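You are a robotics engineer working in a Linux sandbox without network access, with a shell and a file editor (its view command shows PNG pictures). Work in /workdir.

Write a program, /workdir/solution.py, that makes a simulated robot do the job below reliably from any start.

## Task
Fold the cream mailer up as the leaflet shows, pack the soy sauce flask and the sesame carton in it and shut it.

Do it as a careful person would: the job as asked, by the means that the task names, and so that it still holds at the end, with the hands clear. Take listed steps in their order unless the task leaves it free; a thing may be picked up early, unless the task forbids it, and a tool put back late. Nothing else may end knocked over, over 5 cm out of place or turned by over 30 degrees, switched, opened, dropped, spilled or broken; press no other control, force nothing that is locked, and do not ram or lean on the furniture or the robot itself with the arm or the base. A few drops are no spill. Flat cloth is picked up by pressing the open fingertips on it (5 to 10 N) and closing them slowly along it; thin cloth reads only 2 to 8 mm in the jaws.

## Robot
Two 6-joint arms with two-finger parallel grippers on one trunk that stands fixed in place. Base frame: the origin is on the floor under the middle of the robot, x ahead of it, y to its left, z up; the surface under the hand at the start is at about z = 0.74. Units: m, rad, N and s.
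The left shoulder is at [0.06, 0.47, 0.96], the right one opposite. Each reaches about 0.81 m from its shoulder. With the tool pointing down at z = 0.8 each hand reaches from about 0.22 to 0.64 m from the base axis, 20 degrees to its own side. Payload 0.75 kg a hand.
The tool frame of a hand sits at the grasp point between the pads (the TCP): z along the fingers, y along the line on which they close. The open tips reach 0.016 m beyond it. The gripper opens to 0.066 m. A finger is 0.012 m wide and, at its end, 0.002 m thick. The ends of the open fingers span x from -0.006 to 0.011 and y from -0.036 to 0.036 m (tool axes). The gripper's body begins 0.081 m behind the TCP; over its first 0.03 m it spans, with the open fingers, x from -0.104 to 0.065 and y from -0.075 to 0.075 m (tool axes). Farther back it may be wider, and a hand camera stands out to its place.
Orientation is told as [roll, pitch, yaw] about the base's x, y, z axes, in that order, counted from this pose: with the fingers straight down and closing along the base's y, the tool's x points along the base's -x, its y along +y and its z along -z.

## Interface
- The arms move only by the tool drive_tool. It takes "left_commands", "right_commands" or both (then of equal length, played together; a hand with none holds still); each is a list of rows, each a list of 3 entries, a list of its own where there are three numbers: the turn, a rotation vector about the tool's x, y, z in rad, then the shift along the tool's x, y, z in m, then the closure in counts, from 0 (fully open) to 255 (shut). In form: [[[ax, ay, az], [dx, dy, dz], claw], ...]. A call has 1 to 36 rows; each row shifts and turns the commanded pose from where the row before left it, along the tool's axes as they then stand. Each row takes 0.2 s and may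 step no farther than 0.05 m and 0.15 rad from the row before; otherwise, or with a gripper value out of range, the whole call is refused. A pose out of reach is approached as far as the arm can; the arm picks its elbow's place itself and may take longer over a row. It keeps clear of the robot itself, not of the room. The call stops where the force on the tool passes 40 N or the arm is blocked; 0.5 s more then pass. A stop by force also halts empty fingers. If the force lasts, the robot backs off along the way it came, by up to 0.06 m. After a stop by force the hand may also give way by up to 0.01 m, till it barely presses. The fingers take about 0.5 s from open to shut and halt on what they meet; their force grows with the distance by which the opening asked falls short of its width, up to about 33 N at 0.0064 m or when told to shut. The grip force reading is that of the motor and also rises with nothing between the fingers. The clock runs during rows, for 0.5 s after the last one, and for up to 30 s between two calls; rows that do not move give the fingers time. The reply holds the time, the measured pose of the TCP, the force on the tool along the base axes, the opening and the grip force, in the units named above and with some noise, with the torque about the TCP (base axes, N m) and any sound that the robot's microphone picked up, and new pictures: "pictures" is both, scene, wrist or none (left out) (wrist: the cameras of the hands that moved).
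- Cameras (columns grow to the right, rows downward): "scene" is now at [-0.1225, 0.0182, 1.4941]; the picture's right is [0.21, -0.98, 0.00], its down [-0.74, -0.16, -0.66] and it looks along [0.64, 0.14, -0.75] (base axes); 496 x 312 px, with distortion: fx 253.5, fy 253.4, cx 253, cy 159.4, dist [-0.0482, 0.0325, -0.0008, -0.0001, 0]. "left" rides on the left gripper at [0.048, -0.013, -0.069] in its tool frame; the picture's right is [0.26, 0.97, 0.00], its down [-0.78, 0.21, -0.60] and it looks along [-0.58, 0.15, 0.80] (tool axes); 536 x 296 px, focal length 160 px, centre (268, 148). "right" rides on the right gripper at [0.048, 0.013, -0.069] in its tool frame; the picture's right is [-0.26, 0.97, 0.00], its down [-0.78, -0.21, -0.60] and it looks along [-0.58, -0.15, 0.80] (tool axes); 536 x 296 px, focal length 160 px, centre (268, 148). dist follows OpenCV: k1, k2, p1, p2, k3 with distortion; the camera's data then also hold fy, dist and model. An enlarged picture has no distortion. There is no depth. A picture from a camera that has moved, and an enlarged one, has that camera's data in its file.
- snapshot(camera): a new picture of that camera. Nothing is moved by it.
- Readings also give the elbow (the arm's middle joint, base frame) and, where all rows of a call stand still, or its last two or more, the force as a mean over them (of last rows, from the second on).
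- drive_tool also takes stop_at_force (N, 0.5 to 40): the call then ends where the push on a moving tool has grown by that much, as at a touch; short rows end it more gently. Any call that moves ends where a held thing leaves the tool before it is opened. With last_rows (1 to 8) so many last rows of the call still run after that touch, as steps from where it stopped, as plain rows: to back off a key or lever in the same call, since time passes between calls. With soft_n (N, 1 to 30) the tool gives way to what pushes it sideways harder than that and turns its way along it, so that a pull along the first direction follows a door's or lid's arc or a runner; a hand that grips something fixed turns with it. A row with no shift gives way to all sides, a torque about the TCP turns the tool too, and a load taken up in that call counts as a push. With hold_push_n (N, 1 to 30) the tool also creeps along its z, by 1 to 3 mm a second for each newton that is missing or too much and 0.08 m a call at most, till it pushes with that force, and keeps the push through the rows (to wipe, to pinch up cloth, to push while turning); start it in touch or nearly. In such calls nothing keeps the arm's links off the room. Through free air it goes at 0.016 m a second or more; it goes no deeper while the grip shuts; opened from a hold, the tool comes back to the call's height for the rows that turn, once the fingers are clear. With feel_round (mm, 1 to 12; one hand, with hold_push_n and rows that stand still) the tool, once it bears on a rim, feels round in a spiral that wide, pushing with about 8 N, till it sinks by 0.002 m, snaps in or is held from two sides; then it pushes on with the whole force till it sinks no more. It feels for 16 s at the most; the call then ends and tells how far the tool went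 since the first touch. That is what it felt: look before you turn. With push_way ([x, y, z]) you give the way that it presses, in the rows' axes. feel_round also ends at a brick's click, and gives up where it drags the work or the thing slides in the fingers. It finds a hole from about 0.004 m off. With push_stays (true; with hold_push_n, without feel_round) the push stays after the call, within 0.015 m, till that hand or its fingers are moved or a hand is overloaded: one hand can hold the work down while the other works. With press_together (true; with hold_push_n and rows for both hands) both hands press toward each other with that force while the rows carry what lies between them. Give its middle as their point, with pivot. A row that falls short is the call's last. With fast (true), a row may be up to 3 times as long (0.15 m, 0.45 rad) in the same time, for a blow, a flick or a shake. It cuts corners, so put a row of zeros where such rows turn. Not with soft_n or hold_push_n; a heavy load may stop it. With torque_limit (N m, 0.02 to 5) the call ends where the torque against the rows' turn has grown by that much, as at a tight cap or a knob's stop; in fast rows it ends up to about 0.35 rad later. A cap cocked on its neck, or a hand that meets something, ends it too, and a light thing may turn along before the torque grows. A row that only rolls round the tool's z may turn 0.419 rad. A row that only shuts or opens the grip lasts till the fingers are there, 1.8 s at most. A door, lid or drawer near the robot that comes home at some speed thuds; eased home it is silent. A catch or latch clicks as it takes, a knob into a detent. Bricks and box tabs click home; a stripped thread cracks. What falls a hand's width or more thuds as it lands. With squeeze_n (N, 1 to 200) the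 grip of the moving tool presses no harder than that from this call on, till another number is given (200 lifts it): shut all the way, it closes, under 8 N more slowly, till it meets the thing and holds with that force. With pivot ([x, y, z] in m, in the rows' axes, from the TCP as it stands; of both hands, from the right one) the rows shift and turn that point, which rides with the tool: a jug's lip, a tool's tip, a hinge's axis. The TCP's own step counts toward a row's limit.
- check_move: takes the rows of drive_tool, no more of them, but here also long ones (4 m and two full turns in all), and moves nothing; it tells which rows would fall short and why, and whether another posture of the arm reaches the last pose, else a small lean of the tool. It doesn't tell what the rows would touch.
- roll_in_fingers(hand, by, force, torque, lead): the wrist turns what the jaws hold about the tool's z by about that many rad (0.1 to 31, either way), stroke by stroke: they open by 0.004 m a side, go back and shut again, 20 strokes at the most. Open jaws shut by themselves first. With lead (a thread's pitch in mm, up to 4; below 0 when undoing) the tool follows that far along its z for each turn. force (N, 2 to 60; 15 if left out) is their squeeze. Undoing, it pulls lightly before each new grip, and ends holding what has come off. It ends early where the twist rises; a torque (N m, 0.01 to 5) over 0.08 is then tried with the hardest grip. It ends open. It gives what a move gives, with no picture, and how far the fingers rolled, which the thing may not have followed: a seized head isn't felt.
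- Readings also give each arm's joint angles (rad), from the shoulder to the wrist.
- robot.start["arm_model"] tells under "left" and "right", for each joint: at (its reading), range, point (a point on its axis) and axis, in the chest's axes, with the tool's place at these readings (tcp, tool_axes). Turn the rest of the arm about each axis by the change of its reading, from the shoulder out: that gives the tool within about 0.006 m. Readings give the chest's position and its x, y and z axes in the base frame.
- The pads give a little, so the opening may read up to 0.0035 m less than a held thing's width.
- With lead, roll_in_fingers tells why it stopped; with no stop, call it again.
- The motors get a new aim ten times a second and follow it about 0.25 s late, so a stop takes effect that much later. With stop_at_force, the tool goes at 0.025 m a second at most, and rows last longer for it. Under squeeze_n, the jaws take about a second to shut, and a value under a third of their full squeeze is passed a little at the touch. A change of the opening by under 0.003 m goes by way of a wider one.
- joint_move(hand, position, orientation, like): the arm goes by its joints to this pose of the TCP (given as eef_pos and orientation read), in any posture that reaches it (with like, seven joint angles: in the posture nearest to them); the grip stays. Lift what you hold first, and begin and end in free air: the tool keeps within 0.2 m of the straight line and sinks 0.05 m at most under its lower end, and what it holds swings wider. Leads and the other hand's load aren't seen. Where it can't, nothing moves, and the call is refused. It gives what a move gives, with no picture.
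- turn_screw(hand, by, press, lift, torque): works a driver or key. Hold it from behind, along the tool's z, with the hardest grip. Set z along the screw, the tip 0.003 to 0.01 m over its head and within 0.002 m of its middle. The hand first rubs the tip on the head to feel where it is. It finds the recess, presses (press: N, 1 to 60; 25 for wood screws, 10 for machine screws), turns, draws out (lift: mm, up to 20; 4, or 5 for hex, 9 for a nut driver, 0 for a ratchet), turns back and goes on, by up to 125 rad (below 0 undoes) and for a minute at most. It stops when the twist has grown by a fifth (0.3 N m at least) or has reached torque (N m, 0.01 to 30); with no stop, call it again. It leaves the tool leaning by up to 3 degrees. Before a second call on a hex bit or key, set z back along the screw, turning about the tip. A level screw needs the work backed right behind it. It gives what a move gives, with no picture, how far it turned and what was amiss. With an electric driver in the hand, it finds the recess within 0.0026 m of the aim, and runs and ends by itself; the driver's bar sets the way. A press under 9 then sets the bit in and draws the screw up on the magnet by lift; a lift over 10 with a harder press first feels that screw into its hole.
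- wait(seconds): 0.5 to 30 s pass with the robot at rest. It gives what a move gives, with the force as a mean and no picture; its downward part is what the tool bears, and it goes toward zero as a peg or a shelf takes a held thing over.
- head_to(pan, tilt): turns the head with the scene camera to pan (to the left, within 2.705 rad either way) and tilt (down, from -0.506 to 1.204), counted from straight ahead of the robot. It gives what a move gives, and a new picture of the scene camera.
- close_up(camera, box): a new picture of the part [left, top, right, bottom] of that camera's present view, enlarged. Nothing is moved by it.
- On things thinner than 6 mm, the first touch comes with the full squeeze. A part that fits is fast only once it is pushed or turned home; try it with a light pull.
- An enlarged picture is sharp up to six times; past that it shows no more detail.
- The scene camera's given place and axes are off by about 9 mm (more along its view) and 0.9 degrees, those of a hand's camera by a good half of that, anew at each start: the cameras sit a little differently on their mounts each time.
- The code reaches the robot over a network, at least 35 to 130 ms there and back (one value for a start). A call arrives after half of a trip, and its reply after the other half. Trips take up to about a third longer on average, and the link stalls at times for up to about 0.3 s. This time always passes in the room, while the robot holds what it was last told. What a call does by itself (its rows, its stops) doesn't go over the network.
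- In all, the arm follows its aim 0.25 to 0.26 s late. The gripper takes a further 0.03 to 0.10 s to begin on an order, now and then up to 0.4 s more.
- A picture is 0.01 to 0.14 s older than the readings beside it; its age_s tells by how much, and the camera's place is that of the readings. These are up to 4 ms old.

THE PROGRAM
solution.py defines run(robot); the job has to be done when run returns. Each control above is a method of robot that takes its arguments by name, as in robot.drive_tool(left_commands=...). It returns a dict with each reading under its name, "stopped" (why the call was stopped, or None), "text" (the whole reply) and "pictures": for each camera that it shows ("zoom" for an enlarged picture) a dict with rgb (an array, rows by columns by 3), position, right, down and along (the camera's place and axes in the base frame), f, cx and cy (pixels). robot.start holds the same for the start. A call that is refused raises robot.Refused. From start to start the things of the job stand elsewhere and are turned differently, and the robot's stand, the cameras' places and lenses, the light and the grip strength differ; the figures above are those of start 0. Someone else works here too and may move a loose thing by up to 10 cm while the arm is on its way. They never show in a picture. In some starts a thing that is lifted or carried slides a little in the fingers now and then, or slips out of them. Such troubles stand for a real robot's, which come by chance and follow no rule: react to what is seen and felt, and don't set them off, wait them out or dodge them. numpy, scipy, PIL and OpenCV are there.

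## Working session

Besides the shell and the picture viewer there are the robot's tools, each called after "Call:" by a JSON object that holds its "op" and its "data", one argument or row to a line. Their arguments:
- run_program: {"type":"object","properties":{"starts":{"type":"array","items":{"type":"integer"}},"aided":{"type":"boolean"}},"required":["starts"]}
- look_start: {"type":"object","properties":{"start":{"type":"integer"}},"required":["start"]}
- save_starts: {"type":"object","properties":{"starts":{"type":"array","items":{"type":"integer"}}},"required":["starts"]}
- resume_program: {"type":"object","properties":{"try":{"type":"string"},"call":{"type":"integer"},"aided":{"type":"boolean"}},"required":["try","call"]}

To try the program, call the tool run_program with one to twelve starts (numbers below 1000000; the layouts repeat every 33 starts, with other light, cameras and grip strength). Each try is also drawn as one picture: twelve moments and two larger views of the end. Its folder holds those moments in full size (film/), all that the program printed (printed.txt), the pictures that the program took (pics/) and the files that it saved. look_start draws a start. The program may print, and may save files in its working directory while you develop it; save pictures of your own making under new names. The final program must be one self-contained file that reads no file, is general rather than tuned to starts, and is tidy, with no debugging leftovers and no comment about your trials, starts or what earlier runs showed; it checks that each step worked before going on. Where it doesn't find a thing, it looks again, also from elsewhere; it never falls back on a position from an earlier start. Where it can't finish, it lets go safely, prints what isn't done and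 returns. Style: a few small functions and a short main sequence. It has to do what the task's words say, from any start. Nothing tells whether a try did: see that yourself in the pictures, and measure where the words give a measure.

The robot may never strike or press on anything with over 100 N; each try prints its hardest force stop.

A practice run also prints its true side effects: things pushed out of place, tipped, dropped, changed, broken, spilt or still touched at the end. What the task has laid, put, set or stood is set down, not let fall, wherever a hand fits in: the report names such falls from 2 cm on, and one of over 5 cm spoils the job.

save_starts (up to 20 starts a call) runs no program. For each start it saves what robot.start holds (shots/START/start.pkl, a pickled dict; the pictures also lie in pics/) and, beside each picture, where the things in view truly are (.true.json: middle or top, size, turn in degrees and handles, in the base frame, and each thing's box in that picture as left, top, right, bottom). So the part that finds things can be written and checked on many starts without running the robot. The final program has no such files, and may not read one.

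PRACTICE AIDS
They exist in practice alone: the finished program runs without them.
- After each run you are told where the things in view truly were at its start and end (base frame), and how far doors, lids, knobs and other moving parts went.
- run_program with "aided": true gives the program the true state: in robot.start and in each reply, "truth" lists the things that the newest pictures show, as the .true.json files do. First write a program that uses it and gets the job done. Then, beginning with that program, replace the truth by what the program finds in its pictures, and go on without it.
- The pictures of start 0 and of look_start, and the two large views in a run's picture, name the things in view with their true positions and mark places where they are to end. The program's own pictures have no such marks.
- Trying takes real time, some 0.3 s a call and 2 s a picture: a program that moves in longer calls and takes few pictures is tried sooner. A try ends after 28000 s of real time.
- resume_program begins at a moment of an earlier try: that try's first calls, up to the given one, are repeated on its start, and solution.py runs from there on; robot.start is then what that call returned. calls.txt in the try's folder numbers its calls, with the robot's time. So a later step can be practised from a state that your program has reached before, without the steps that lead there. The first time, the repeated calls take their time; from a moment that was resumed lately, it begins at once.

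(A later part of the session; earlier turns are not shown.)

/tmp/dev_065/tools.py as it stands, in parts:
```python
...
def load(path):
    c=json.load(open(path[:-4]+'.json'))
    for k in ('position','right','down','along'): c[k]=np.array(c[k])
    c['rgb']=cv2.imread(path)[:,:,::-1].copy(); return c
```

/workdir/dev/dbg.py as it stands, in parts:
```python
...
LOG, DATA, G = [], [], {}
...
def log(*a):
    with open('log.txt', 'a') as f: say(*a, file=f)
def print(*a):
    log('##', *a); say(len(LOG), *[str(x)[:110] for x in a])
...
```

```bash
cd /workdir; cat p.sh; W=190 ./p.sh runs/067_start42 | tail -62
```

```text
#!/bin/bash
r=${1:-$(ls -td runs/* | head -1)}
cut -c1-${W:-200} $r/log.txt | sed -E -e 's/  +/ /g' -e 's/\[ /[/g' -e 's/heard: //' | sed -n "${2:-1},${3:-\$}p"
66 carton lies_at 425s d=0,-1,-0.6 t0 | 0.35 err -3,6,-1 z0.748 t0 
67 LOOK put:1294 429s d=-0,-0,-0.1 t0 | fit 0.98 
68 put:1294 434s d=0,-0,-0.0 t0 | R-17,5,104 w50.0 
69 LOOK put:1295 434s d=-1,-0,-0.0 t0 | R-17,6,104 w50.0 fit 1.00 
70 put:1297 437s d=-1,-0,-0.0 t0 | R2,5,42 w50.0 
71 put:1299 439s d=-1,-0,-0.0 t0 | R3,6,42 w60.8 
72 put:1300 441s d=-0,-0,-0.1 t0 | R-15,-148,101 w60.8 
73 LOOK packed:1305 441s d=-1,-1,-0.1 t0 | R-15,-148,101 w60.8 fit 0.99 
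74 LOOK bring_box:1242 441s d=-0,-1,-0.1 t0 | R-14,-148,101 w60.8 fit 0.98 
75 LOOK fold_wings_and_flap:1370 441s d=-1,-1,-0.1 t0 | R-15,-148,101 w60.8 fit 0.99 fl?-1 
76 LOOK take_lid:1067 451s d=-0,-0,-0.0 t0 | L63,173,179 w66.0 R-15,-149,102 w60.8 fit 0.99 
77 LOOK fold_wings_and_flap:1373 457s d=-1,-1,-0.2 t2 | L69,65,130 w2.3 R-16,-148,104 w60.8 fit 0.99 
78 LOOK fold_wings_and_flap:1376 483s d=-1,-1,-0.2 t1 rw=172 | L62,174,150 w40.5 R68,-50,136 w7.5 fit 0.88 rw?102 
79 LOOK crease_flap:1361 498s d=-0,-0,-0.1 t0 li=4 fl=64 lw=-5 | L35,161,194 w34.6 R64,-50,132 w7.4 fit 0.84 fl?62 b?81 li?12 rw?102 
80 LOOK shut_lid:1416 526s d=-1,-0,-0.1 t0 rw=104 lw=102 | L43,178,158 w51.5 R50,-177,155 w51.3 fit 0.89 li?14 fl?59 
81 shut_lid:1417 531s d=-1,-0,-0.1 t0 | L42,179,158 w51.5 R-34,-131,110 w30.0 
82 LOOK shut_lid:1417 531s d=1,-0,-0.1 t0 | L43,179,158 w51.5 R-32,-131,110 w30.0 fit 0.92 li?16 
83 shut_lid:1418 535s d=1,-0,-0.1 t0 ri=93 | L43,179,159 w51.5 R-34,-87,71 w30.0 
84 LOOK shut_lid:1419 535s d=0,-1,-0.1 t0 | L42,179,159 w51.5 R-34,-87,71 w30.0 fit 0.77 li?16 b?75 ri?97 
85 tuck_flap:1407 544s d=44,-51,-35.3 t0 rt=90 li=15 | L35,8,173 w66.0 R-32,-89,70 w30.2 
86 tuck_flap:1410 560s d=45,-51,-35.5 t0 | L-49,0,84 w66.0 R-31,-88,70 w30.3 
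87 shut_lid:1421 562s d=42,-52,-34.8 t0 | L-53,0,81 w66.0 R-34,-137,101 w29.7 
88 shut_lid:1422 563s d=42,-52,-35.0 t0 | L-59,2,63 w66.0 R-35,-138,101 w29.7 
89 shut_lid:1425 574s d=42,-52,-34.8 t0 | L-57,0,188 w66.0 R-36,-138,102 w29.7 
90 relocate 578s d=42,-52,-35.0 t0 | fit 0.09 
91 relocate 578s d=42,-52,-35.0 t0 | fit 0.74 
92 LOOK shut_lid:1428 578s d=-1,-1,-0.3 t0 | fit 0.67 li?-0 
## shut_lid: the lid is not shut
93 before let_go 578s d=-1,-1,-0.3 t0 | 
94 LOOK shut_lid:1416 602s d=-1,-1,-0.4 t0 | fit 0.68 li?0 
95 shut_lid:1417 610s d=-1,-1,-0.1 t0 | R-35,-130,109 w30.7 
96 LOOK shut_lid:1417 610s d=-1,-1,-0.1 t0 | R-35,-130,109 w30.7 fit 0.69 li?1 fl?66 b?97 rt?83 ri?97 
97 shut_lid:1418 615s d=-1,-1,-0.1 t0 ri=89 | R-33,-88,70 w30.7 
98 LOOK shut_lid:1419 615s d=-1,-1,-0.2 t0 | R-34,-88,70 w30.7 fit 0.67 li?2 b?96 rt?83 ri?97 
99 FAILED tuck_flap:1407 615s d=-1,-1,-0.2 t0 | R-34,-88,70 w30.7 
## shut_lid: the left arm cannot reach [0.62 0.169 0.966]
100 before let_go 615s d=-1,-1,-0.2 t0 | R-34,-88,70 w30.7 
101 LOOK shut_lid:1416 632s d=-1,-1,-0.4 t0 | fit 0.72 li?6 
102 shut_lid:1417 640s d=-1,-1,-0.0 t0 | R-33,-132,110 w30.5 
103 LOOK shut_lid:1417 640s d=-1,-1,0.0 t0 | R-32,-132,110 w30.5 fit 0.76 li?11 rt?83 ri?97 
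104 shut_lid:1418 645s d=-1,-1,0.0 t0 | R-32,-91,71 w30.5 
105 LOOK shut_lid:1419 645s d=-1,-1,-0.2 t0 | R-33,-91,71 w30.5 fit 0.71 rt?83 ri?97 
106 FAILED tuck_flap:1407 645s d=-1,-1,-0.2 t0 | R-33,-91,71 w30.5 
## shut_lid: the left arm cannot reach [0.586 0.178 0.971]
107 before let_go 645s d=-1,-1,-0.2 t0 | R-33,-91,71 w30.5 
108 LOOK shut_lid:1416 663s d=0,-1,-0.3 t0 | fit 0.72 li?13 
109 shut_lid:1417 671s d=0,-1,-0.1 t0 | R-33,-132,111 w30.2 
110 LOOK shut_lid:1417 671s d=-0,-1,-0.1 t0 | R-34,-132,111 w30.2 fit 0.73 rt?83 ri?97 
111 shut_lid:1418 676s d=-0,-1,-0.1 t0 | R-33,-89,70 w30.2 
112 LOOK shut_lid:1419 676s d=-1,-1,-0.1 t0 | R-33,-89,70 w30.2 fit 0.71 rt?83 ri?97 
113 FAILED tuck_flap:1407 676s d=-1,-1,-0.1 t0 | R-33,-89,70 w30.2 
## shut_lid: the left arm cannot reach [0.582 0.177 0.971]
114 before let_go 676s d=-1,-1,-0.1 t0 | R-33,-89,70 w30.2 
115 LOOK shut_lid:1416 692s d=-0,-1,0.5 t0 | fit 0.74 li?13 
116 shut_lid:1417 700s d=-1,-1,0.1 t0 | R-34,-133,109 w30.1 
117 LOOK shut_lid:1417 700s d=-1,-1,0.1 t0 | R-34,-133,109 w30.1 fit 0.75 rt?83 ri?97 
118 shut_lid:1418 705s d=-1,-1,0.1 t0 | R-34,-89,69 w30.1 
119 LOOK shut_lid:1419 705s d=-1,-1,0.0 t0 | R-34,-89,69 w30.1 fit 0.76 rt?83 ri?97 
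120 FAILED tuck_flap:1407 705s d=-1,-1,0.0 t0 | R-34,-89,69 w30.1 
## shut_lid: the left arm cannot reach [0.579 0.17 0.971]
121 before let_go 705s d=-1,-1,0.0 t0 | R-34,-89,69 w30.1 
## Not done: shutting the mailer (the left arm cannot reach [0.579 0.17 0.971]).
```

```bash
cd /workdir; W=190 ./p.sh runs/067_start204 | head -95
```

```text
0 LOOK calibrate:874 6s d=0,-0,0.0 t0 | L-3,187,261 w66.0 fit 0.95 
1 LOOK calibrate:883 33s d=-0,0,-0.0 t0 | L-2,186,262 w66.0 fit 0.95 
2 LOOK calibrate:874 33s d=0,0,-0.0 t0 | L32,195,258 w66.0 fit 0.95 
3 LOOK calibrate:883 58s d=-0,-0,-0.0 t0 | L32,194,262 w66.0 fit 0.95 
 place [0.437 0.205] -16.0 ease 0.35 clear 0.018 from 0.35
 place [0.42 0.208] -15.0 ease 0.18 clear 0.016 from 0.13
 place [0.355 0.115] 13.0 ease 0.27 clear 0.031 from 0.27
4 LOOK raise_wall:989 58s d=-0,-0,0.0 t0 | L32,194,262 w66.0 fit 0.95 b?-0 
5 LOOK raise_ear:918 67s d=-0,-0,0.0 t0 | L89,120,70 w66.0 fit 0.92 
6 LOOK raise_ear:930 79s d=-0,-0,0.2 t0 lbe=27 | L91,132,84 w65.8 fit 0.91 
 bite -2.4 True 50.8
7 LOOK raise_wall:997 116s d=-0,-1,0.2 t0 lbe=4 b=87 rbe=-12 | L48,176,81 w45.2 fit 0.91 b?87 
8 LOOK raise_wall:989 116s d=-0,-1,0.2 t0 | L47,176,81 w45.2 fit 0.91 f?-0 
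9 LOOK raise_ear:918 122s d=-0,-1,0.2 t0 | L-88,120,73 w66.0 fit 0.94 
10 LOOK raise_ear:930 135s d=0,-1,0.4 t0 lfe=27 | L-87,131,87 w65.9 fit 0.91 
 bite -2.4 True 51.2
11 LOOK raise_wall:997 171s d=-0,-1,0.3 t0 lfe=4 f=87 b=79 rfe=-11 | L-52,180,79 w44.8 fit 0.88 f?87 
12 LOOK fold_left_ears:1044 171s d=-0,-1,0.3 t0 | L-52,180,79 w44.8 fit 0.89 
13 LOOK hold_panel:1008 178s d=-0,-1,0.2 t0 | L-53,180,81 w44.8 R-1,-190,103 w65.9 fit 0.89 
14 LOOK hold_panel:1010 182s d=-0,-1,0.3 t0 | L-54,178,81 w44.8 R-2,-191,7 w65.9 fit 0.85 
15 LOOK fold_left_ears:1050 199s d=-0,-1,0.2 t0 lbe=90 | L33,164,106 w0.2 R-1,-191,7 w65.8 fit 0.84 lbe?90 rbe?-17 
16 LOOK fold_left_ears:1050 216s d=-0,-1,0.4 t0 lfe=92 | L-27,164,104 w0.2 R-1,-190,7 w65.8 fit 0.82 lfe?93 rbe?-16 
17 LOOK raise_left_side:1093 221s d=0,-0,-0.0 t0 f=72 b=71 | L-26,164,105 w0.2 fit 0.91 lo?1 
18 LOOK take_lid:1067 225s d=0,-0,-0.1 t0 | L-25,165,105 w0.2 R104,-171,177 w65.9 fit 0.91 
19 LOOK raise_left_side:1098 230s d=-1,-1,0.0 t0 b=79 | L-29,164,106 w0.2 R84,-64,134 w1.8 fit 0.86 
20 LOOK raise_left_side:1114 251s d=-0,-1,0.2 t0 lo=45 | L-11,195,130 w39.9 R83,-171,152 w40.2 fit 0.92 lo?46 
21 LOOK roll_left_side:1183 251s d=-0,-1,0.2 t0 | L-11,195,130 w39.9 R84,-171,152 w40.2 fit 0.92 lo?46 
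22 LOOK hold_panel:1008 257s d=-0,-1,0.2 t0 | L-10,196,132 w39.9 R-1,-190,101 w64.0 fit 0.90 
23 LOOK hold_panel:1010 262s d=-0,-1,0.0 t0 | L-11,193,132 w39.9 R-2,-190,7 w64.0 fit 0.86 
24 LOOK nudge_front:1126 268s d=-0,-1,0.3 t0 f=88 | L-90,48,132 w0.1 R-2,-190,7 w64.0 fit 0.81 rbe?-18 
25 roll:1163 277s d=0,-1,0.3 t0 lt=78 li=63 lo=88 | L-23,86,43 w30.5 R-2,-190,7 w64.0 
 STOP row 10 (left ): the held thing left the tool; the commanded pose is no
26 roll:1165 281s d=0,-0,0.2 t0 li=107 lt=69 | L-16,93,27 w11.5 R-1,-190,7 w64.0 
 STOP row 2 (left ): the held thing left the tool; the commanded pose is now
27 roll:1168 284s d=-0,0,0.5 t0 | L-18,95,27 w12.9 R-2,-190,7 w64.2 
28 roll:1170 285s d=-1,0,0.3 t2 | L-18,94,35 w9.3 R-2,-190,7 w64.2 
29 roll:1171 287s d=-0,0,0.5 t0 lt=74 b=84 | L-22,95,10 w9.3 R-1,-190,7 w64.2 
30 roll:1172 289s d=-0,0,0.5 t0 | L-22,96,9 w12.5 R-1,-190,7 w64.2 
31 roll:1176 290s d=-0,0,0.6 t1 | L-16,93,29 w12.4 R-1,-190,7 w64.2 
32 roll:1168 291s d=-0,0,0.6 t1 | L-16,95,30 w9.1 R-1,-190,7 w64.2 
33 roll:1171 293s d=0,0,0.3 t0 li=103 lt=77 | L-16,95,12 w9.0 R-1,-190,7 w64.2 
34 roll:1172 294s d=0,0,0.3 t0 | L-21,96,9 w13.2 R-1,-190,7 w64.2 
35 roll:1176 295s d=0,0,0.3 t0 | L-15,94,28 w13.1 R-1,-190,7 w64.2 
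36 roll:1168 296s d=-0,0,0.3 t0 | L-16,95,29 w9.4 R-1,-190,7 w64.2 
37 roll:1171 298s d=1,0,-0.0 t0 | L-18,95,11 w9.3 R-1,-190,7 w64.2 
38 roll:1172 300s d=1,0,0.1 t0 | L-21,96,8 w12.5 R-1,-190,7 w64.2 
39 roll:1176 301s d=1,0,0.0 t0 lt=73 | L-16,94,31 w12.4 R-1,-190,7 w64.2 
40 roll:1168 302s d=1,0,0.0 t0 li=107 | L-16,95,31 w8.7 R-1,-190,7 w64.2 
41 roll:1171 304s d=1,0,-0.1 t0 li=102 lt=79 | L-15,95,16 w9.1 R-1,-190,7 w64.3 
42 roll:1172 305s d=1,1,-0.1 t0 f=84 | L-23,97,9 w12.7 R-1,-190,7 w64.2 
43 roll:1176 306s d=1,1,-0.1 t0 | L-14,94,29 w12.6 R-1,-190,7 w64.2 
44 roll:1168 308s d=1,1,-0.1 t0 li=106 lt=75 | L-14,96,30 w9.5 R-1,-190,7 w64.2 
45 roll:1171 310s d=2,1,-0.4 t0 | L-20,96,9 w9.6 R-1,-190,7 w64.3 
46 roll:1172 312s d=2,1,-0.4 t0 | L-22,97,8 w12.4 R-1,-190,7 w64.3 
47 roll:1176 312s d=2,1,-0.3 t0 | L-16,94,29 w12.4 R-1,-190,7 w64.3 
48 roll:1168 314s d=2,1,-0.3 t0 | L-16,96,30 w8.5 R-1,-190,7 w64.3 
 STOP row 4 (left ): the force on the tool passed its limit at 40 N (the rea
49 FAILED roll:1171 315s d=3,1,-0.5 t0 | L-13,96,24 w8.6 R-1,-189,7 w63.7 
## roll_left_side: a move was stopped: stopped in row 4 (left hand): the force on the tool passed its limit at 40 N (the readings are from after the stop); the commanded pose is now the meas
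50 before let_go 315s d=3,1,-0.5 t0 | L-13,96,24 w8.6 R-1,-189,7 w63.7 
51 LOOK roll_left_side:1183 330s d=0,-1,0.1 t0 | L-162,212,263 w33.5 fit 0.87 lo?104 
52 LOOK hold_panel:1008 336s d=0,-1,0.1 t0 | L-161,212,265 w33.5 R2,-193,105 w64.0 fit 0.86 
53 LOOK hold_panel:1010 341s d=-0,-1,0.1 t0 | L-161,209,265 w33.5 R-1,-192,7 w64.0 fit 0.81 
54 LOOK nudge_front:1126 348s d=-0,-1,0.2 t0 f=91 | L-96,47,131 w0.0 R-1,-192,7 w64.0 fit 0.83 lo?105 lfe?84 rbe?-16 
55 roll:1163 357s d=-0,-1,0.2 t0 | L-25,85,40 w30.5 R-1,-192,7 w64.0 
56 roll:1165 360s d=-0,-1,0.1 t0 | L-18,93,29 w13.0 R-1,-192,7 w64.0 
57 roll:1168 362s d=-0,-1,0.1 t0 | L-18,94,29 w9.6 R-1,-192,7 w64.0 
58 roll:1171 364s d=-0,-1,0.2 t0 f=86 | L-22,94,10 w9.5 R-1,-192,7 w63.9 
59 roll:1172 366s d=-0,-1,0.2 t0 | L-22,95,10 w12.8 R-1,-192,7 w63.9 
60 roll:1176 366s d=-0,-1,0.2 t0 | L-16,93,30 w12.7 R-1,-192,7 w63.9 
61 roll:1168 368s d=-0,-1,0.2 t0 | L-16,94,31 w9.0 R-1,-192,7 w63.9 
62 roll:1171 370s d=0,-0,0.0 t0 | L-17,94,14 w9.4 R-1,-192,7 w64.0 
63 roll:1172 371s d=-0,0,0.2 t0 | L-23,96,10 w12.3 R-1,-192,7 w64.0 
64 roll:1176 372s d=0,0,-0.1 t1 | L-16,93,32 w12.2 R-1,-192,7 w64.0 
65 roll:1168 373s d=0,0,0.1 t1 | L-15,94,33 w9.4 R-1,-192,7 w64.0 
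66 roll:1171 375s d=1,0,-0.1 t0 | L-19,95,12 w9.3 R-1,-192,7 w64.0 
67 roll:1172 376s d=1,0,0.2 t0 | L-20,96,11 w12.5 R-1,-192,7 w64.0 
68 roll:1176 377s d=1,0,0.1 t0 | L-14,94,29 w12.2 R-1,-192,7 w64.0 
69 roll:1168 378s d=1,0,-0.1 t0 | L-14,95,30 w8.6 R-1,-192,7 w64.0 
70 roll:1171 380s d=1,0,-0.0 t0 | L-14,95,14 w9.0 R-1,-192,7 w64.0 
71 roll:1172 381s d=1,0,-0.0 t0 | L-19,96,9 w12.7 R-1,-192,7 w64.0 
72 roll:1176 382s d=1,0,-0.1 t0 | L-14,93,28 w12.7 R-1,-192,7 w64.0 
73 roll:1168 384s d=1,0,-0.4 t0 | L-14,95,29 w9.8 R-1,-192,7 w64.0 
 STOP row 5 (left ): the held thing left the tool; the commanded pose is now
74 roll:1171 387s d=2,1,-0.2 t0 | L-22,96,8 w9.4 R-1,-191,7 w63.9 
75 roll:1172 388s d=2,2,-0.0 t0 | L-22,98,8 w12.5 R-1,-191,7 w63.9 
76 roll:1176 389s d=2,2,-0.1 t1 | L-16,95,32 w12.4 R-1,-191,7 w63.9 
77 roll:1168 391s d=2,2,-0.1 t1 | L-16,96,32 w8.7 R-1,-191,7 w63.9 
78 roll:1171 393s d=3,2,-0.6 t0 | L-12,96,19 w8.7 R-1,-191,7 w63.8 
79 roll:1172 394s d=3,2,-0.7 t0 | L-21,98,10 w12.7 R-1,-191,7 w63.8 
80 roll:1176 395s d=3,2,-0.7 t0 | L-17,96,28 w12.9 R-1,-191,7 w63.8 
## roll_left_side: the left tabs did not click home
81 before let_go 395s d=3,2,-0.7 t0 | L-17,96,28 w12.9 R-1,-191,7 w63.8 
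82 LOOK roll_left_side:1183 410s d=-0,-0,-0.0 t0 | L-176,200,263 w37.6 fit 0.81 lo?91 lfe?84 lt?45 li?55 
83 LOOK hold_panel:1008 417s d=0,-0,-0.0 t0 | L-176,200,264 w37.6 R-2,-191,104 w63.8 fit 0.78 lt?44 
```

```bash
cd /workdir; W=190 ./p.sh runs/067_start7 | sed -n '52,150p'
```

```text
43 roll:1165 372s d=-1,-1,-0.7 t0 ri=98 rt=74 | L-17,95,24 w8.4 R-16,-93,29 w14.3 
 STOP row 2 (right ): the held thing left the tool; the commanded pose is no
44 roll:1168 374s d=-1,-1,-0.7 t0 ri=108 rt=70 | L-16,94,24 w8.4 R-16,-96,31 w10.1 
 STOP row 5 (right ): the held thing left the tool; the commanded pose is no
45 roll:1171 378s d=-1,-2,-0.7 t0 ri=99 rt=81 | L-16,94,24 w8.4 R-18,-97,7 w9.5 click, click
46 roll:1172 379s d=-1,-2,-0.7 t0 | L-16,94,24 w8.4 R-18,-99,7 w12.8 
47 LOOK roll_right_side:1237 383s d=1,-0,-0.0 t0 | fit 0.92 
48 LOOK bring_box:1242 383s d=1,0,-0.0 t0 | fit 0.87 
49 LOOK packed:1305 383s d=1,0,-0.0 t0 | fit 0.87 
50 flask find 389s d=1,-0,-0.2 t0 | 0.62 err -1,-0,-1 z0.748 t0 
51 flask lies_at 398s d=1,0,-0.0 t0 | 0.50 err 1,-3,-1 z0.748 t0 
52 LOOK put:1294 403s d=1,0,0.4 t0 | fit 0.90 
53 put:1294 413s d=1,-0,-0.1 t0 | R-16,4,101 w49.2 
54 LOOK put:1295 413s d=2,-0,-0.1 t0 | R-16,4,101 w49.2 fit 0.77 
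55 put:1297 416s d=5,-2,1.6 t0 | R1,5,22 w49.2 
56 put:1299 418s d=3,-2,1.6 t0 | R2,7,24 w60.5 
57 put:1300 420s d=3,-2,1.6 t0 | R-16,-148,102 w60.5 
58 LOOK packed:1305 420s d=1,-0,-0.0 t0 | R-22,-146,102 w60.5 fit 0.91 
## pack: the soy sauce flask is not in the mailer
59 before let_go 420s d=1,-0,-0.0 t0 | R-22,-146,102 w60.5 
60 LOOK bring_box:1242 438s d=1,-0,-0.1 t0 | fit 0.92 
61 LOOK packed:1305 438s d=1,-0,-0.1 t0 | fit 0.91 
62 LOOK bring_box:1242 438s d=1,-0,-0.1 t0 | fit 0.91 
63 LOOK packed:1305 438s d=1,-0,-0.1 t0 | fit 0.91 
64 carton find 444s d=1,-0,0.0 t0 | 0.71 err -0,1,-1 z0.748 t0 
65 carton lies_at 449s d=1,-1,-0.2 t0 | 0.37 err -2,-5,0 z0.748 t0 
66 LOOK put:1294 453s d=1,-0,-0.2 t0 | fit 0.92 
67 put:1294 459s d=1,-0,-0.1 t0 | R-17,3,104 w50.1 
68 LOOK put:1295 459s d=1,-0,-0.1 t0 | R-17,3,104 w50.1 fit 0.83 
69 put:1297 462s d=1,-0,-0.1 t0 | R2,4,41 w50.1 
70 put:1299 464s d=1,-0,-0.1 t0 | R2,5,42 w61.2 
71 put:1300 467s d=1,-0,-0.0 t0 | R-15,-146,101 w61.2 
72 LOOK packed:1305 467s d=0,-0,-0.1 t0 | R-16,-146,101 w61.2 fit 0.92 
73 LOOK bring_box:1242 467s d=0,-0,-0.1 t0 | R-16,-146,101 w61.2 fit 0.91 
74 LOOK fold_wings_and_flap:1370 467s d=0,-0,-0.1 t0 | R-16,-146,101 w61.2 fit 0.92 fl?53 
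75 LOOK take_lid:1067 476s d=0,-0,-0.2 t0 | L62,172,181 w65.8 R-17,-146,102 w61.2 fit 0.92 
76 LOOK fold_wings_and_flap:1373 482s d=1,-0,0.1 t1 | L71,63,131 w1.8 R-16,-145,103 w61.2 fit 0.85 fl?50 
77 LOOK fold_wings_and_flap:1376 509s d=1,0,0.1 t0 rw=172 | L66,173,152 w39.7 R65,-51,129 w8.1 fit 0.88 fl?49 rw?102 
## fold_wings_and_flap: the flap is not in the jaws
78 before let_go 516s d=2,1,-1.0 t0 | L43,59,205 w0.0 R66,-51,128 w8.0 
79 LOOK bring_box:1242 532s d=1,-0,-0.0 t0 | fit 0.87 fl?53 
80 LOOK fold_wings_and_flap:1370 532s d=1,-0,-0.0 t0 | fit 0.88 fl?54 
81 LOOK take_lid:1067 540s d=1,-0,-0.0 t0 rw=104 | L63,173,180 w64.2 fit 0.89 fl?53 
82 LOOK fold_wings_and_flap:1373 547s d=0,-0,-0.0 t1 | L72,64,132 w1.8 fit 0.80 fl?51 
83 LOOK fold_wings_and_flap:1376 576s d=1,-0,0.2 t1 rw=172 | L65,174,154 w40.3 R67,-51,131 w7.4 fit 0.89 fl?50 rw?102 
## fold_wings_and_flap: the flap is not in the jaws
84 before let_go 582s d=1,-0,0.4 t1 | L42,59,206 w0.0 R67,-50,131 w7.3 
85 LOOK bring_box:1242 598s d=1,-0,0.3 t0 | fit 0.86 fl?53 
86 LOOK fold_wings_and_flap:1370 598s d=1,-0,0.3 t0 | fit 0.88 fl?53 
87 LOOK take_lid:1067 606s d=1,-0,0.3 t0 rw=104 | L63,172,180 w63.9 fit 0.88 fl?53 
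88 LOOK fold_wings_and_flap:1373 612s d=0,-0,0.3 t1 | L72,63,131 w2.0 fit 0.82 fl?51 
89 LOOK fold_wings_and_flap:1376 642s d=0,-0,0.1 t2 rw=172 | L65,174,153 w40.6 R69,-51,137 w8.0 fit 0.84 fl?50 rw?102 
90 LOOK shut_lid:1416 666s d=1,-0,-0.1 t0 lw=102 rw=104 | L52,178,157 w51.3 R47,-178,156 w51.3 fit 0.67 li?2 
91 shut_lid:1417 670s d=1,-0,-0.0 t0 | L50,178,157 w51.3 R-34,-131,111 w30.4 
92 LOOK shut_lid:1417 670s d=1,-0,-0.1 t0 | L50,178,157 w51.3 R-34,-131,111 w30.4 fit 0.66 
93 shut_lid:1418 675s d=1,-0,0.1 t0 rt=90 ri=90 | L50,178,158 w51.3 R-33,-89,71 w30.4 
94 LOOK shut_lid:1419 675s d=1,-1,-0.1 t0 | L51,178,158 w51.3 R-33,-89,71 w30.4 fit 0.71 li?6 b?80 rt?83 ri?97 
95 tuck_flap:1407 683s d=1,-1,0.0 t0 li=9 | L73,0,180 w64.9 R-33,-89,71 w30.4 
96 tuck_flap:1410 700s d=-3,2,2.5 t1 rt=95 li=78 rw=152 ri=86 b=91 | L-21,-1,102 w63.9 R-35,-87,71 w30.6 
97 shut_lid:1421 702s d=-32,2,11.7 t0 rw=147 | L-48,-7,96 w66.1 R-34,-141,101 w30.6 
98 shut_lid:1422 703s d=-36,3,10.8 t0 li=85 fl=-17 rw=153 | L-52,-6,77 w66.0 R-35,-141,101 w30.6 
99 shut_lid:1425 714s d=-37,5,11.1 t0 fl=-5 rw=103 li=53 | L-54,-1,189 w66.0 R-36,-141,103 w30.6 
100 relocate 718s d=-37,5,11.2 t0 | fit 0.30 
101 relocate 718s d=-37,5,11.2 t0 | fit 0.23 
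102 relocate 718s d=-52,-1,0.4 t0 | fit 0.23 
103 relocate 718s d=-52,-1,0.4 t0 | fit 0.62 
104 LOOK shut_lid:1428 718s d=1,-1,0.1 t0 | fit 0.62 li?51 fl?74 
## shut_lid: the lid is not shut
105 before let_go 718s d=1,-1,0.1 t0 | 
106 LOOK shut_lid:1416 752s d=1,-1,0.1 t0 | fit 0.67 li?50 fl?75 
107 shut_lid:1417 759s d=1,-1,0.0 t0 | R-33,-131,112 w30.0 
108 LOOK shut_lid:1417 759s d=1,-1,0.0 t0 | R-34,-131,112 w30.0 fit 0.66 fl?75 rt?83 ri?97 
109 shut_lid:1418 764s d=1,-1,0.0 t0 | R-32,-88,70 w30.5 
110 LOOK shut_lid:1419 764s d=1,-1,-0.0 t0 | R-32,-88,70 w30.5 fit 0.70 fl?76 rt?83 ri?97 
111 tuck_flap:1407 770s d=1,-1,-0.3 t0 | L-25,4,138 w66.0 R-32,-88,70 w30.5 
112 tuck_flap:1410 782s d=-1,-0,0.7 t1 li=78 rw=154 | L-19,-2,101 w63.7 R-33,-88,70 w30.5 
113 shut_lid:1421 784s d=-31,-9,-1.9 t0 rw=107 | L-48,-6,96 w65.7 R-32,-145,101 w30.1 
114 shut_lid:1422 786s d=-32,-7,-3.7 t3 li=84 fl=-15 | L-51,-6,83 w65.6 R-36,-141,100 w30.1 
115 shut_lid:1425 796s d=-32,-8,-3.7 t0 fl=-6 li=53 | L-54,-1,188 w66.0 R-36,-140,103 w30.1 
116 relocate 801s d=-32,-8,-3.6 t0 | fit 0.35 
117 relocate 801s d=-32,-8,-3.6 t0 | fit 0.34 
118 relocate 801s d=-43,12,-0.3 t0 | fit 0.34 
119 relocate 801s d=-43,12,-0.3 t0 | fit 0.32 
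120 relocate 801s d=-42,12,-0.2 t0 | fit 0.39 
121 relocate 801s d=-42,12,-0.2 t0 | fit 0.32 
## shut_lid: the mailer was lost from sight
122 before let_go 801s d=-42,12,-0.2 t0 | 
123 relocate 839s d=-42,12,-0.2 t0 | fit 0.27 
124 relocate 839s d=-42,12,-0.2 t0 | fit 0.32 
125 relocate 839s d=-41,12,-0.2 t0 | fit 0.27 
126 relocate 839s d=-41,12,-0.2 t0 | fit 0.33 
127 relocate 839s d=-42,12,-0.2 t0 | fit 0.30 
128 relocate 839s d=-42,12,-0.2 t0 | fit 0.73 
## shut_lid: the mailer was lost from sight
129 before let_go 839s d=-0,-1,-0.1 t0 | 
130 LOOK shut_lid:1416 876s d=1,-1,-0.1 t0 | fit 0.71 li?53 fl?88 
131 shut_lid:1417 883s d=1,-1,-0.2 t0 | R-34,-130,112 w29.9 
132 LOOK shut_lid:1417 883s d=1,-1,-0.2 t0 | R-34,-130,112 w29.9 fit 0.71 fl?88 f?94 rt?83 ri?97 
133 shut_lid:1418 888s d=1,-1,-0.2 t0 | R-32,-88,71 w30.3 
```

```bash
cd /workdir; cat v.py; python3 v.py runs/067_start42 o 80 84 85 86
```

```text
"view log pictures: v.py run [o] idx...  (o = overlay of the model's edges)"
import sys
exec(open('/workdir/dev/tv.py').read())
a=sys.argv[1:]; run=a.pop(0); ov=bool(a and a[0]=='o' and a.pop(0))
LOG=pickle.load(open(run+'/log.pkl','rb')); ims=[]
for i in map(int,a):
    e=LOG[i]; cam=cam_of(e)
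    if ov:
        M,ang=e['found'][:2] if 'found' in e else (e['M'],e['angles'])
        ims.append(picture(cam,M,ang,f"{i} {e['label']}",k=1.3 if len(a)>1 else 2))
    else:
        img=cam.rgb[...,::-1].copy(); cv2.putText(img,f"{i} {e['label']}",(3,14),0,0.5,(0,0,255),1); ims.append(img)
H=max(i.shape[0] for i in ims); W=max(i.shape[1] for i in ims)
ims=[np.pad(i,((0,H-i.shape[0]),(0,W-i.shape[1]),(0,0))) for i in ims]
sheet(ims,3 if len(ims)>4 and not ov else min(2,len(ims)))
```

View /tmp/a.png

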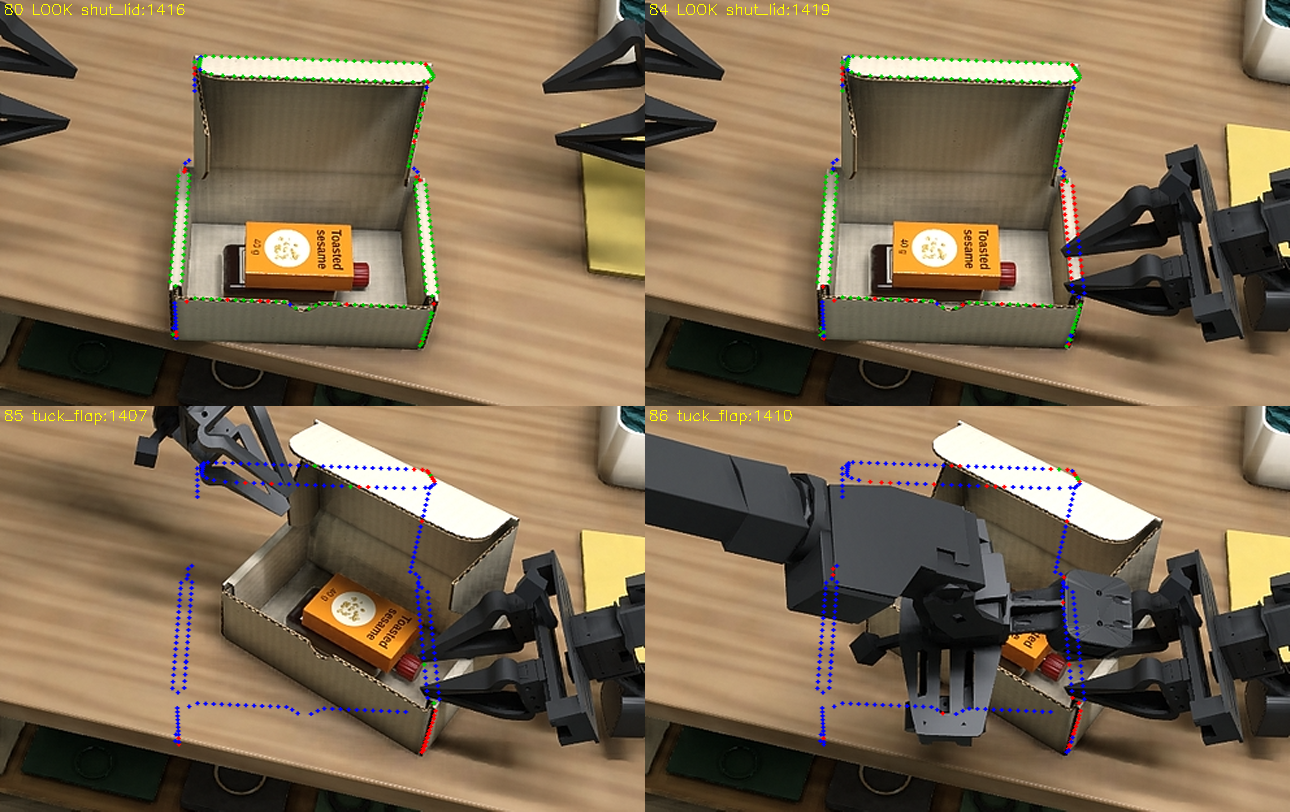

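```bash
cd /workdir; python3 v.py runs/067_start7 o 58 60 74 77; cp /tmp/a.png /tmp/b.png; python3 v.py runs/067_start204 24 25 29 33 41 51
```

```text
(no output)
```

View /tmp/b.png

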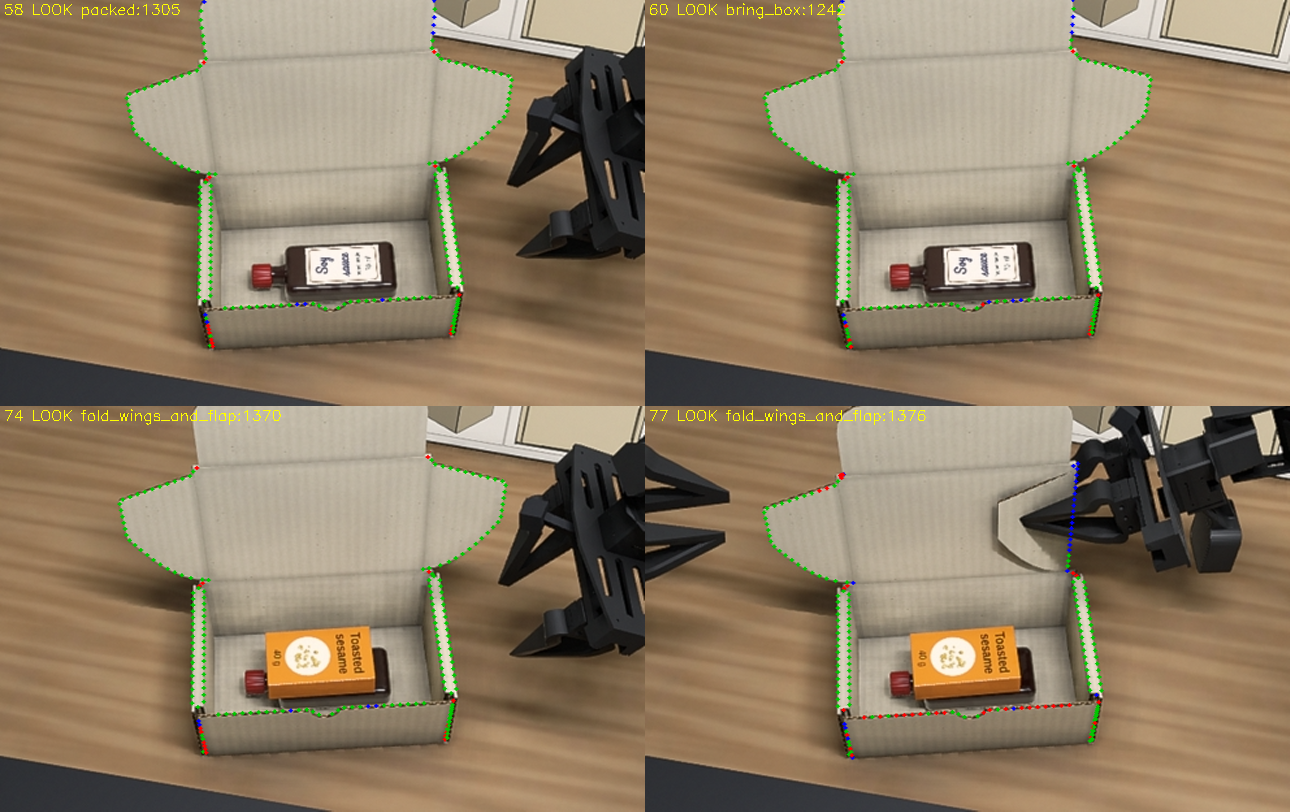

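View /tmp/a.png

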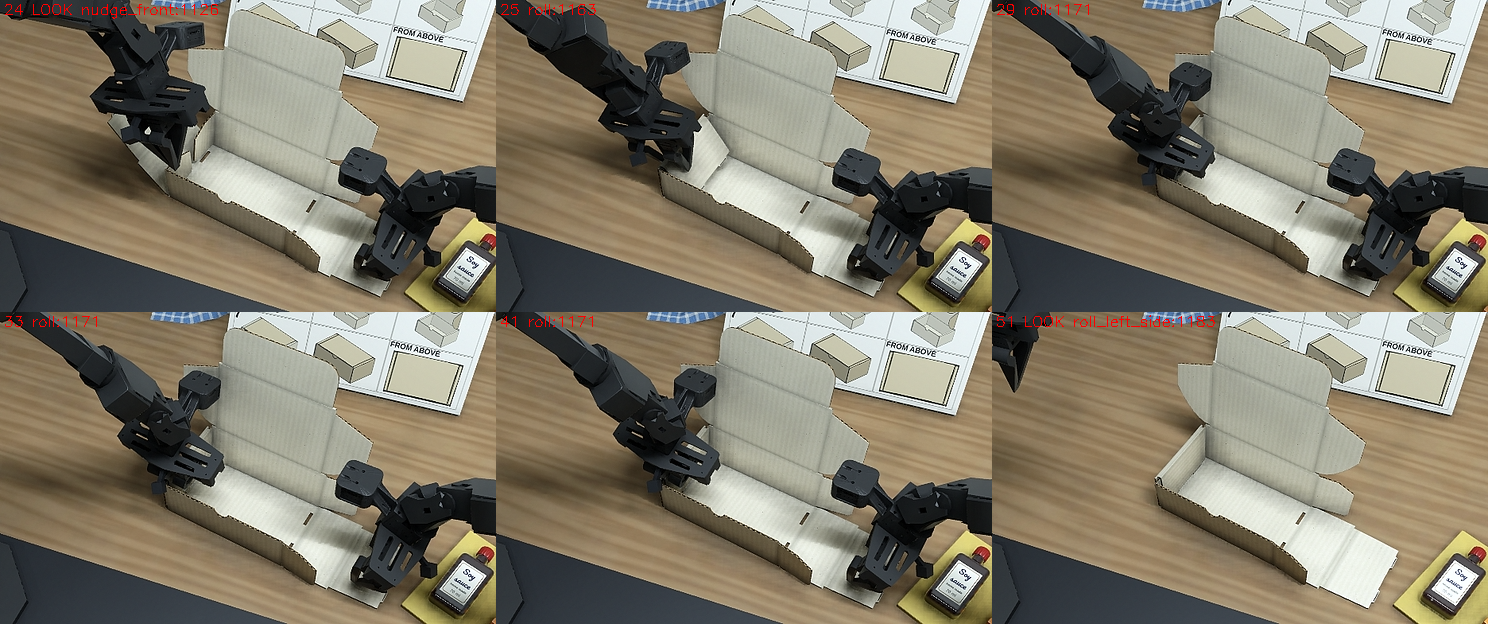

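```bash
cd /workdir; cat > /tmp/latch.py <<'E'
import sys,pickle,glob,re,numpy as np
def pn(n): return n[13:].replace('wall top','top').replace(' wall','').replace('lid wing','wing').replace('tuck flap','flap')
for run in sorted(glob.glob('runs/06[2-9]*')+glob.glob('runs/07*')):
    try: LOG=pickle.load(open(run+'/log.pkl','rb'))
    except Exception: continue
    lines={int(l.split()[0]):l for l in open(run+'/log.txt') if l[0].isdigit()}
    now={}; out=[]; n=0; side='left'
    for i,e in enumerate(LOG):
        for t in e['truth'] or []:
            if 'now' in t: now[pn(t['name'])]=t['now']
        if e['label'].startswith('roll:'):
            if n==0: first=dict(now)
            n+=1
            if 'click' in lines[i]:
                g=lambda d,k:'%.0f'%d.get(k,-1)
                out.append('%s n=%d [%s] f%s b%s -> f%s b%s top%s in%s out%s'%(side[0],n,lines[i].count('click'),g(first,'front'),g(first,'back'),g(now,'front'),g(now,'back'),g(now,side+' top'),g(now,side+' inner'),g(now,side+' outer')))
        elif n and e['label'].startswith(('take_wall','LOOK roll_right','LOOK take_wall')):
            n=0; side='right'
    print(run[5:].ljust(14),' | '.join(out))
E
python3 /tmp/latch.py
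```

```text
062_start0     l n=5 [2] f88 b78 -> f83 b86 top80 in99 out90 | r n=4 [2] f84 b86 -> f84 b86 top81 in99 out90
062_start15    l n=4 [2] f88 b85 -> f87 b86 top83 in97 out90 | r n=8 [2] f87 b86 -> f86 b86 top80 in100 out90
062_start18    l n=5 [2] f86 b78 -> f86 b86 top84 in96 out90 | r n=4 [2] f86 b86 -> f86 b86 top82 in98 out90
062_start46    l n=4 [2] f86 b78 -> f86 b86 top84 in96 out90 | r n=4 [2] f86 b86 -> f84 b86 top83 in97 out90
062_start9     l n=3 [2] f87 b79 -> f87 b79 top81 in99 out90 | r n=4 [2] f87 b86 -> f87 b86 top84 in97 out90
063_start102   l n=4 [2] f86 b78 -> f86 b86 top81 in99 out90 | r n=8 [2] f85 b86 -> f85 b86 top82 in98 out90
063_start137   l n=4 [2] f87 b77 -> f86 b86 top83 in97 out90 | r n=4 [2] f85 b86 -> f85 b86 top82 in98 out90
063_start170   l n=4 [2] f88 b78 -> f86 b86 top81 in99 out90 | r n=4 [2] f86 b86 -> f86 b86 top85 in96 out90
063_start204   
063_start238   l n=4 [2] f88 b80 -> f84 b86 top83 in97 out90 | r n=4 [2] f84 b86 -> f84 b86 top80 in100 out90
063_start272   l n=7 [2] f87 b78 -> f84 b86 top80 in100 out90 | r n=4 [2] f84 b86 -> f84 b86 top81 in99 out90
063_start34    l n=4 [2] f86 b78 -> f86 b85 top80 in100 out90 | r n=4 [2] f86 b85 -> f86 b85 top80 in100 out90
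063_start68    l n=4 [2] f86 b79 -> f84 b86 top83 in97 out90 | r n=8 [2] f84 b86 -> f84 b86 top81 in100 out90
065_start1000  l n=4 [2] f-1 b-1 -> f-1 b-1 top-1 in-1 out-1 | r n=4 [2] f-1 b-1 -> f-1 b-1 top-1 in-1 out-1
065_start1001  l n=4 [2] f-1 b-1 -> f-1 b-1 top-1 in-1 out-1 | r n=4 [2] f-1 b-1 -> f-1 b-1 top-1 in-1 out-1
065_start1002  l n=8 [2] f-1 b-1 -> f-1 b-1 top-1 in-1 out-1 | r n=8 [2] f-1 b-1 -> f-1 b-1 top-1 in-1 out-1
065_start1004  l n=4 [2] f-1 b-1 -> f-1 b-1 top-1 in-1 out-1 | r n=4 [2] f-1 b-1 -> f-1 b-1 top-1 in-1 out-1
065_start1006  l n=4 [2] f-1 b-1 -> f-1 b-1 top-1 in-1 out-1 | r n=7 [2] f-1 b-1 -> f-1 b-1 top-1 in-1 out-1
065_start1007  l n=5 [2] f-1 b-1 -> f-1 b-1 top-1 in-1 out-1 | r n=4 [2] f-1 b-1 -> f-1 b-1 top-1 in-1 out-1
065_start1009  l n=4 [2] f-1 b-1 -> f-1 b-1 top-1 in-1 out-1 | r n=4 [2] f-1 b-1 -> f-1 b-1 top-1 in-1 out-1
065_start1027  l n=4 [2] f-1 b-1 -> f-1 b-1 top-1 in-1 out-1 | r n=4 [2] f-1 b-1 -> f-1 b-1 top-1 in-1 out-1
066_start204   l n=8 [2] f87 b78 -> f86 b85 top81 in100 out90 | r n=4 [2] f85 b85 -> f85 b85 top81 in100 out90
066_start238   l n=4 [2] f88 b80 -> f86 b86 top81 in99 out90 | r n=4 [2] f86 b86 -> f86 b86 top84 in96 out90
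066_start4     l n=4 [2] f87 b86 -> f87 b86 top84 in96 out90 | r n=4 [2] f86 b86 -> f86 b86 top81 in99 out90
067_start204   
067_start42    l n=8 [2] f88 b79 -> f86 b86 top83 in98 out90 | r n=4 [2] f86 b86 -> f86 b86 top83 in97 out90
067_start51    l n=4 [2] f87 b76 -> f86 b86 top82 in98 out90 | r n=4 [2] f86 b86 -> f86 b86 top81 in99 out90
067_start7     l n=4 [2] f88 b79 -> f87 b86 top82 in98 out90 | r n=4 [2] f86 b86 -> f86 b86 top81 in99 out90
```

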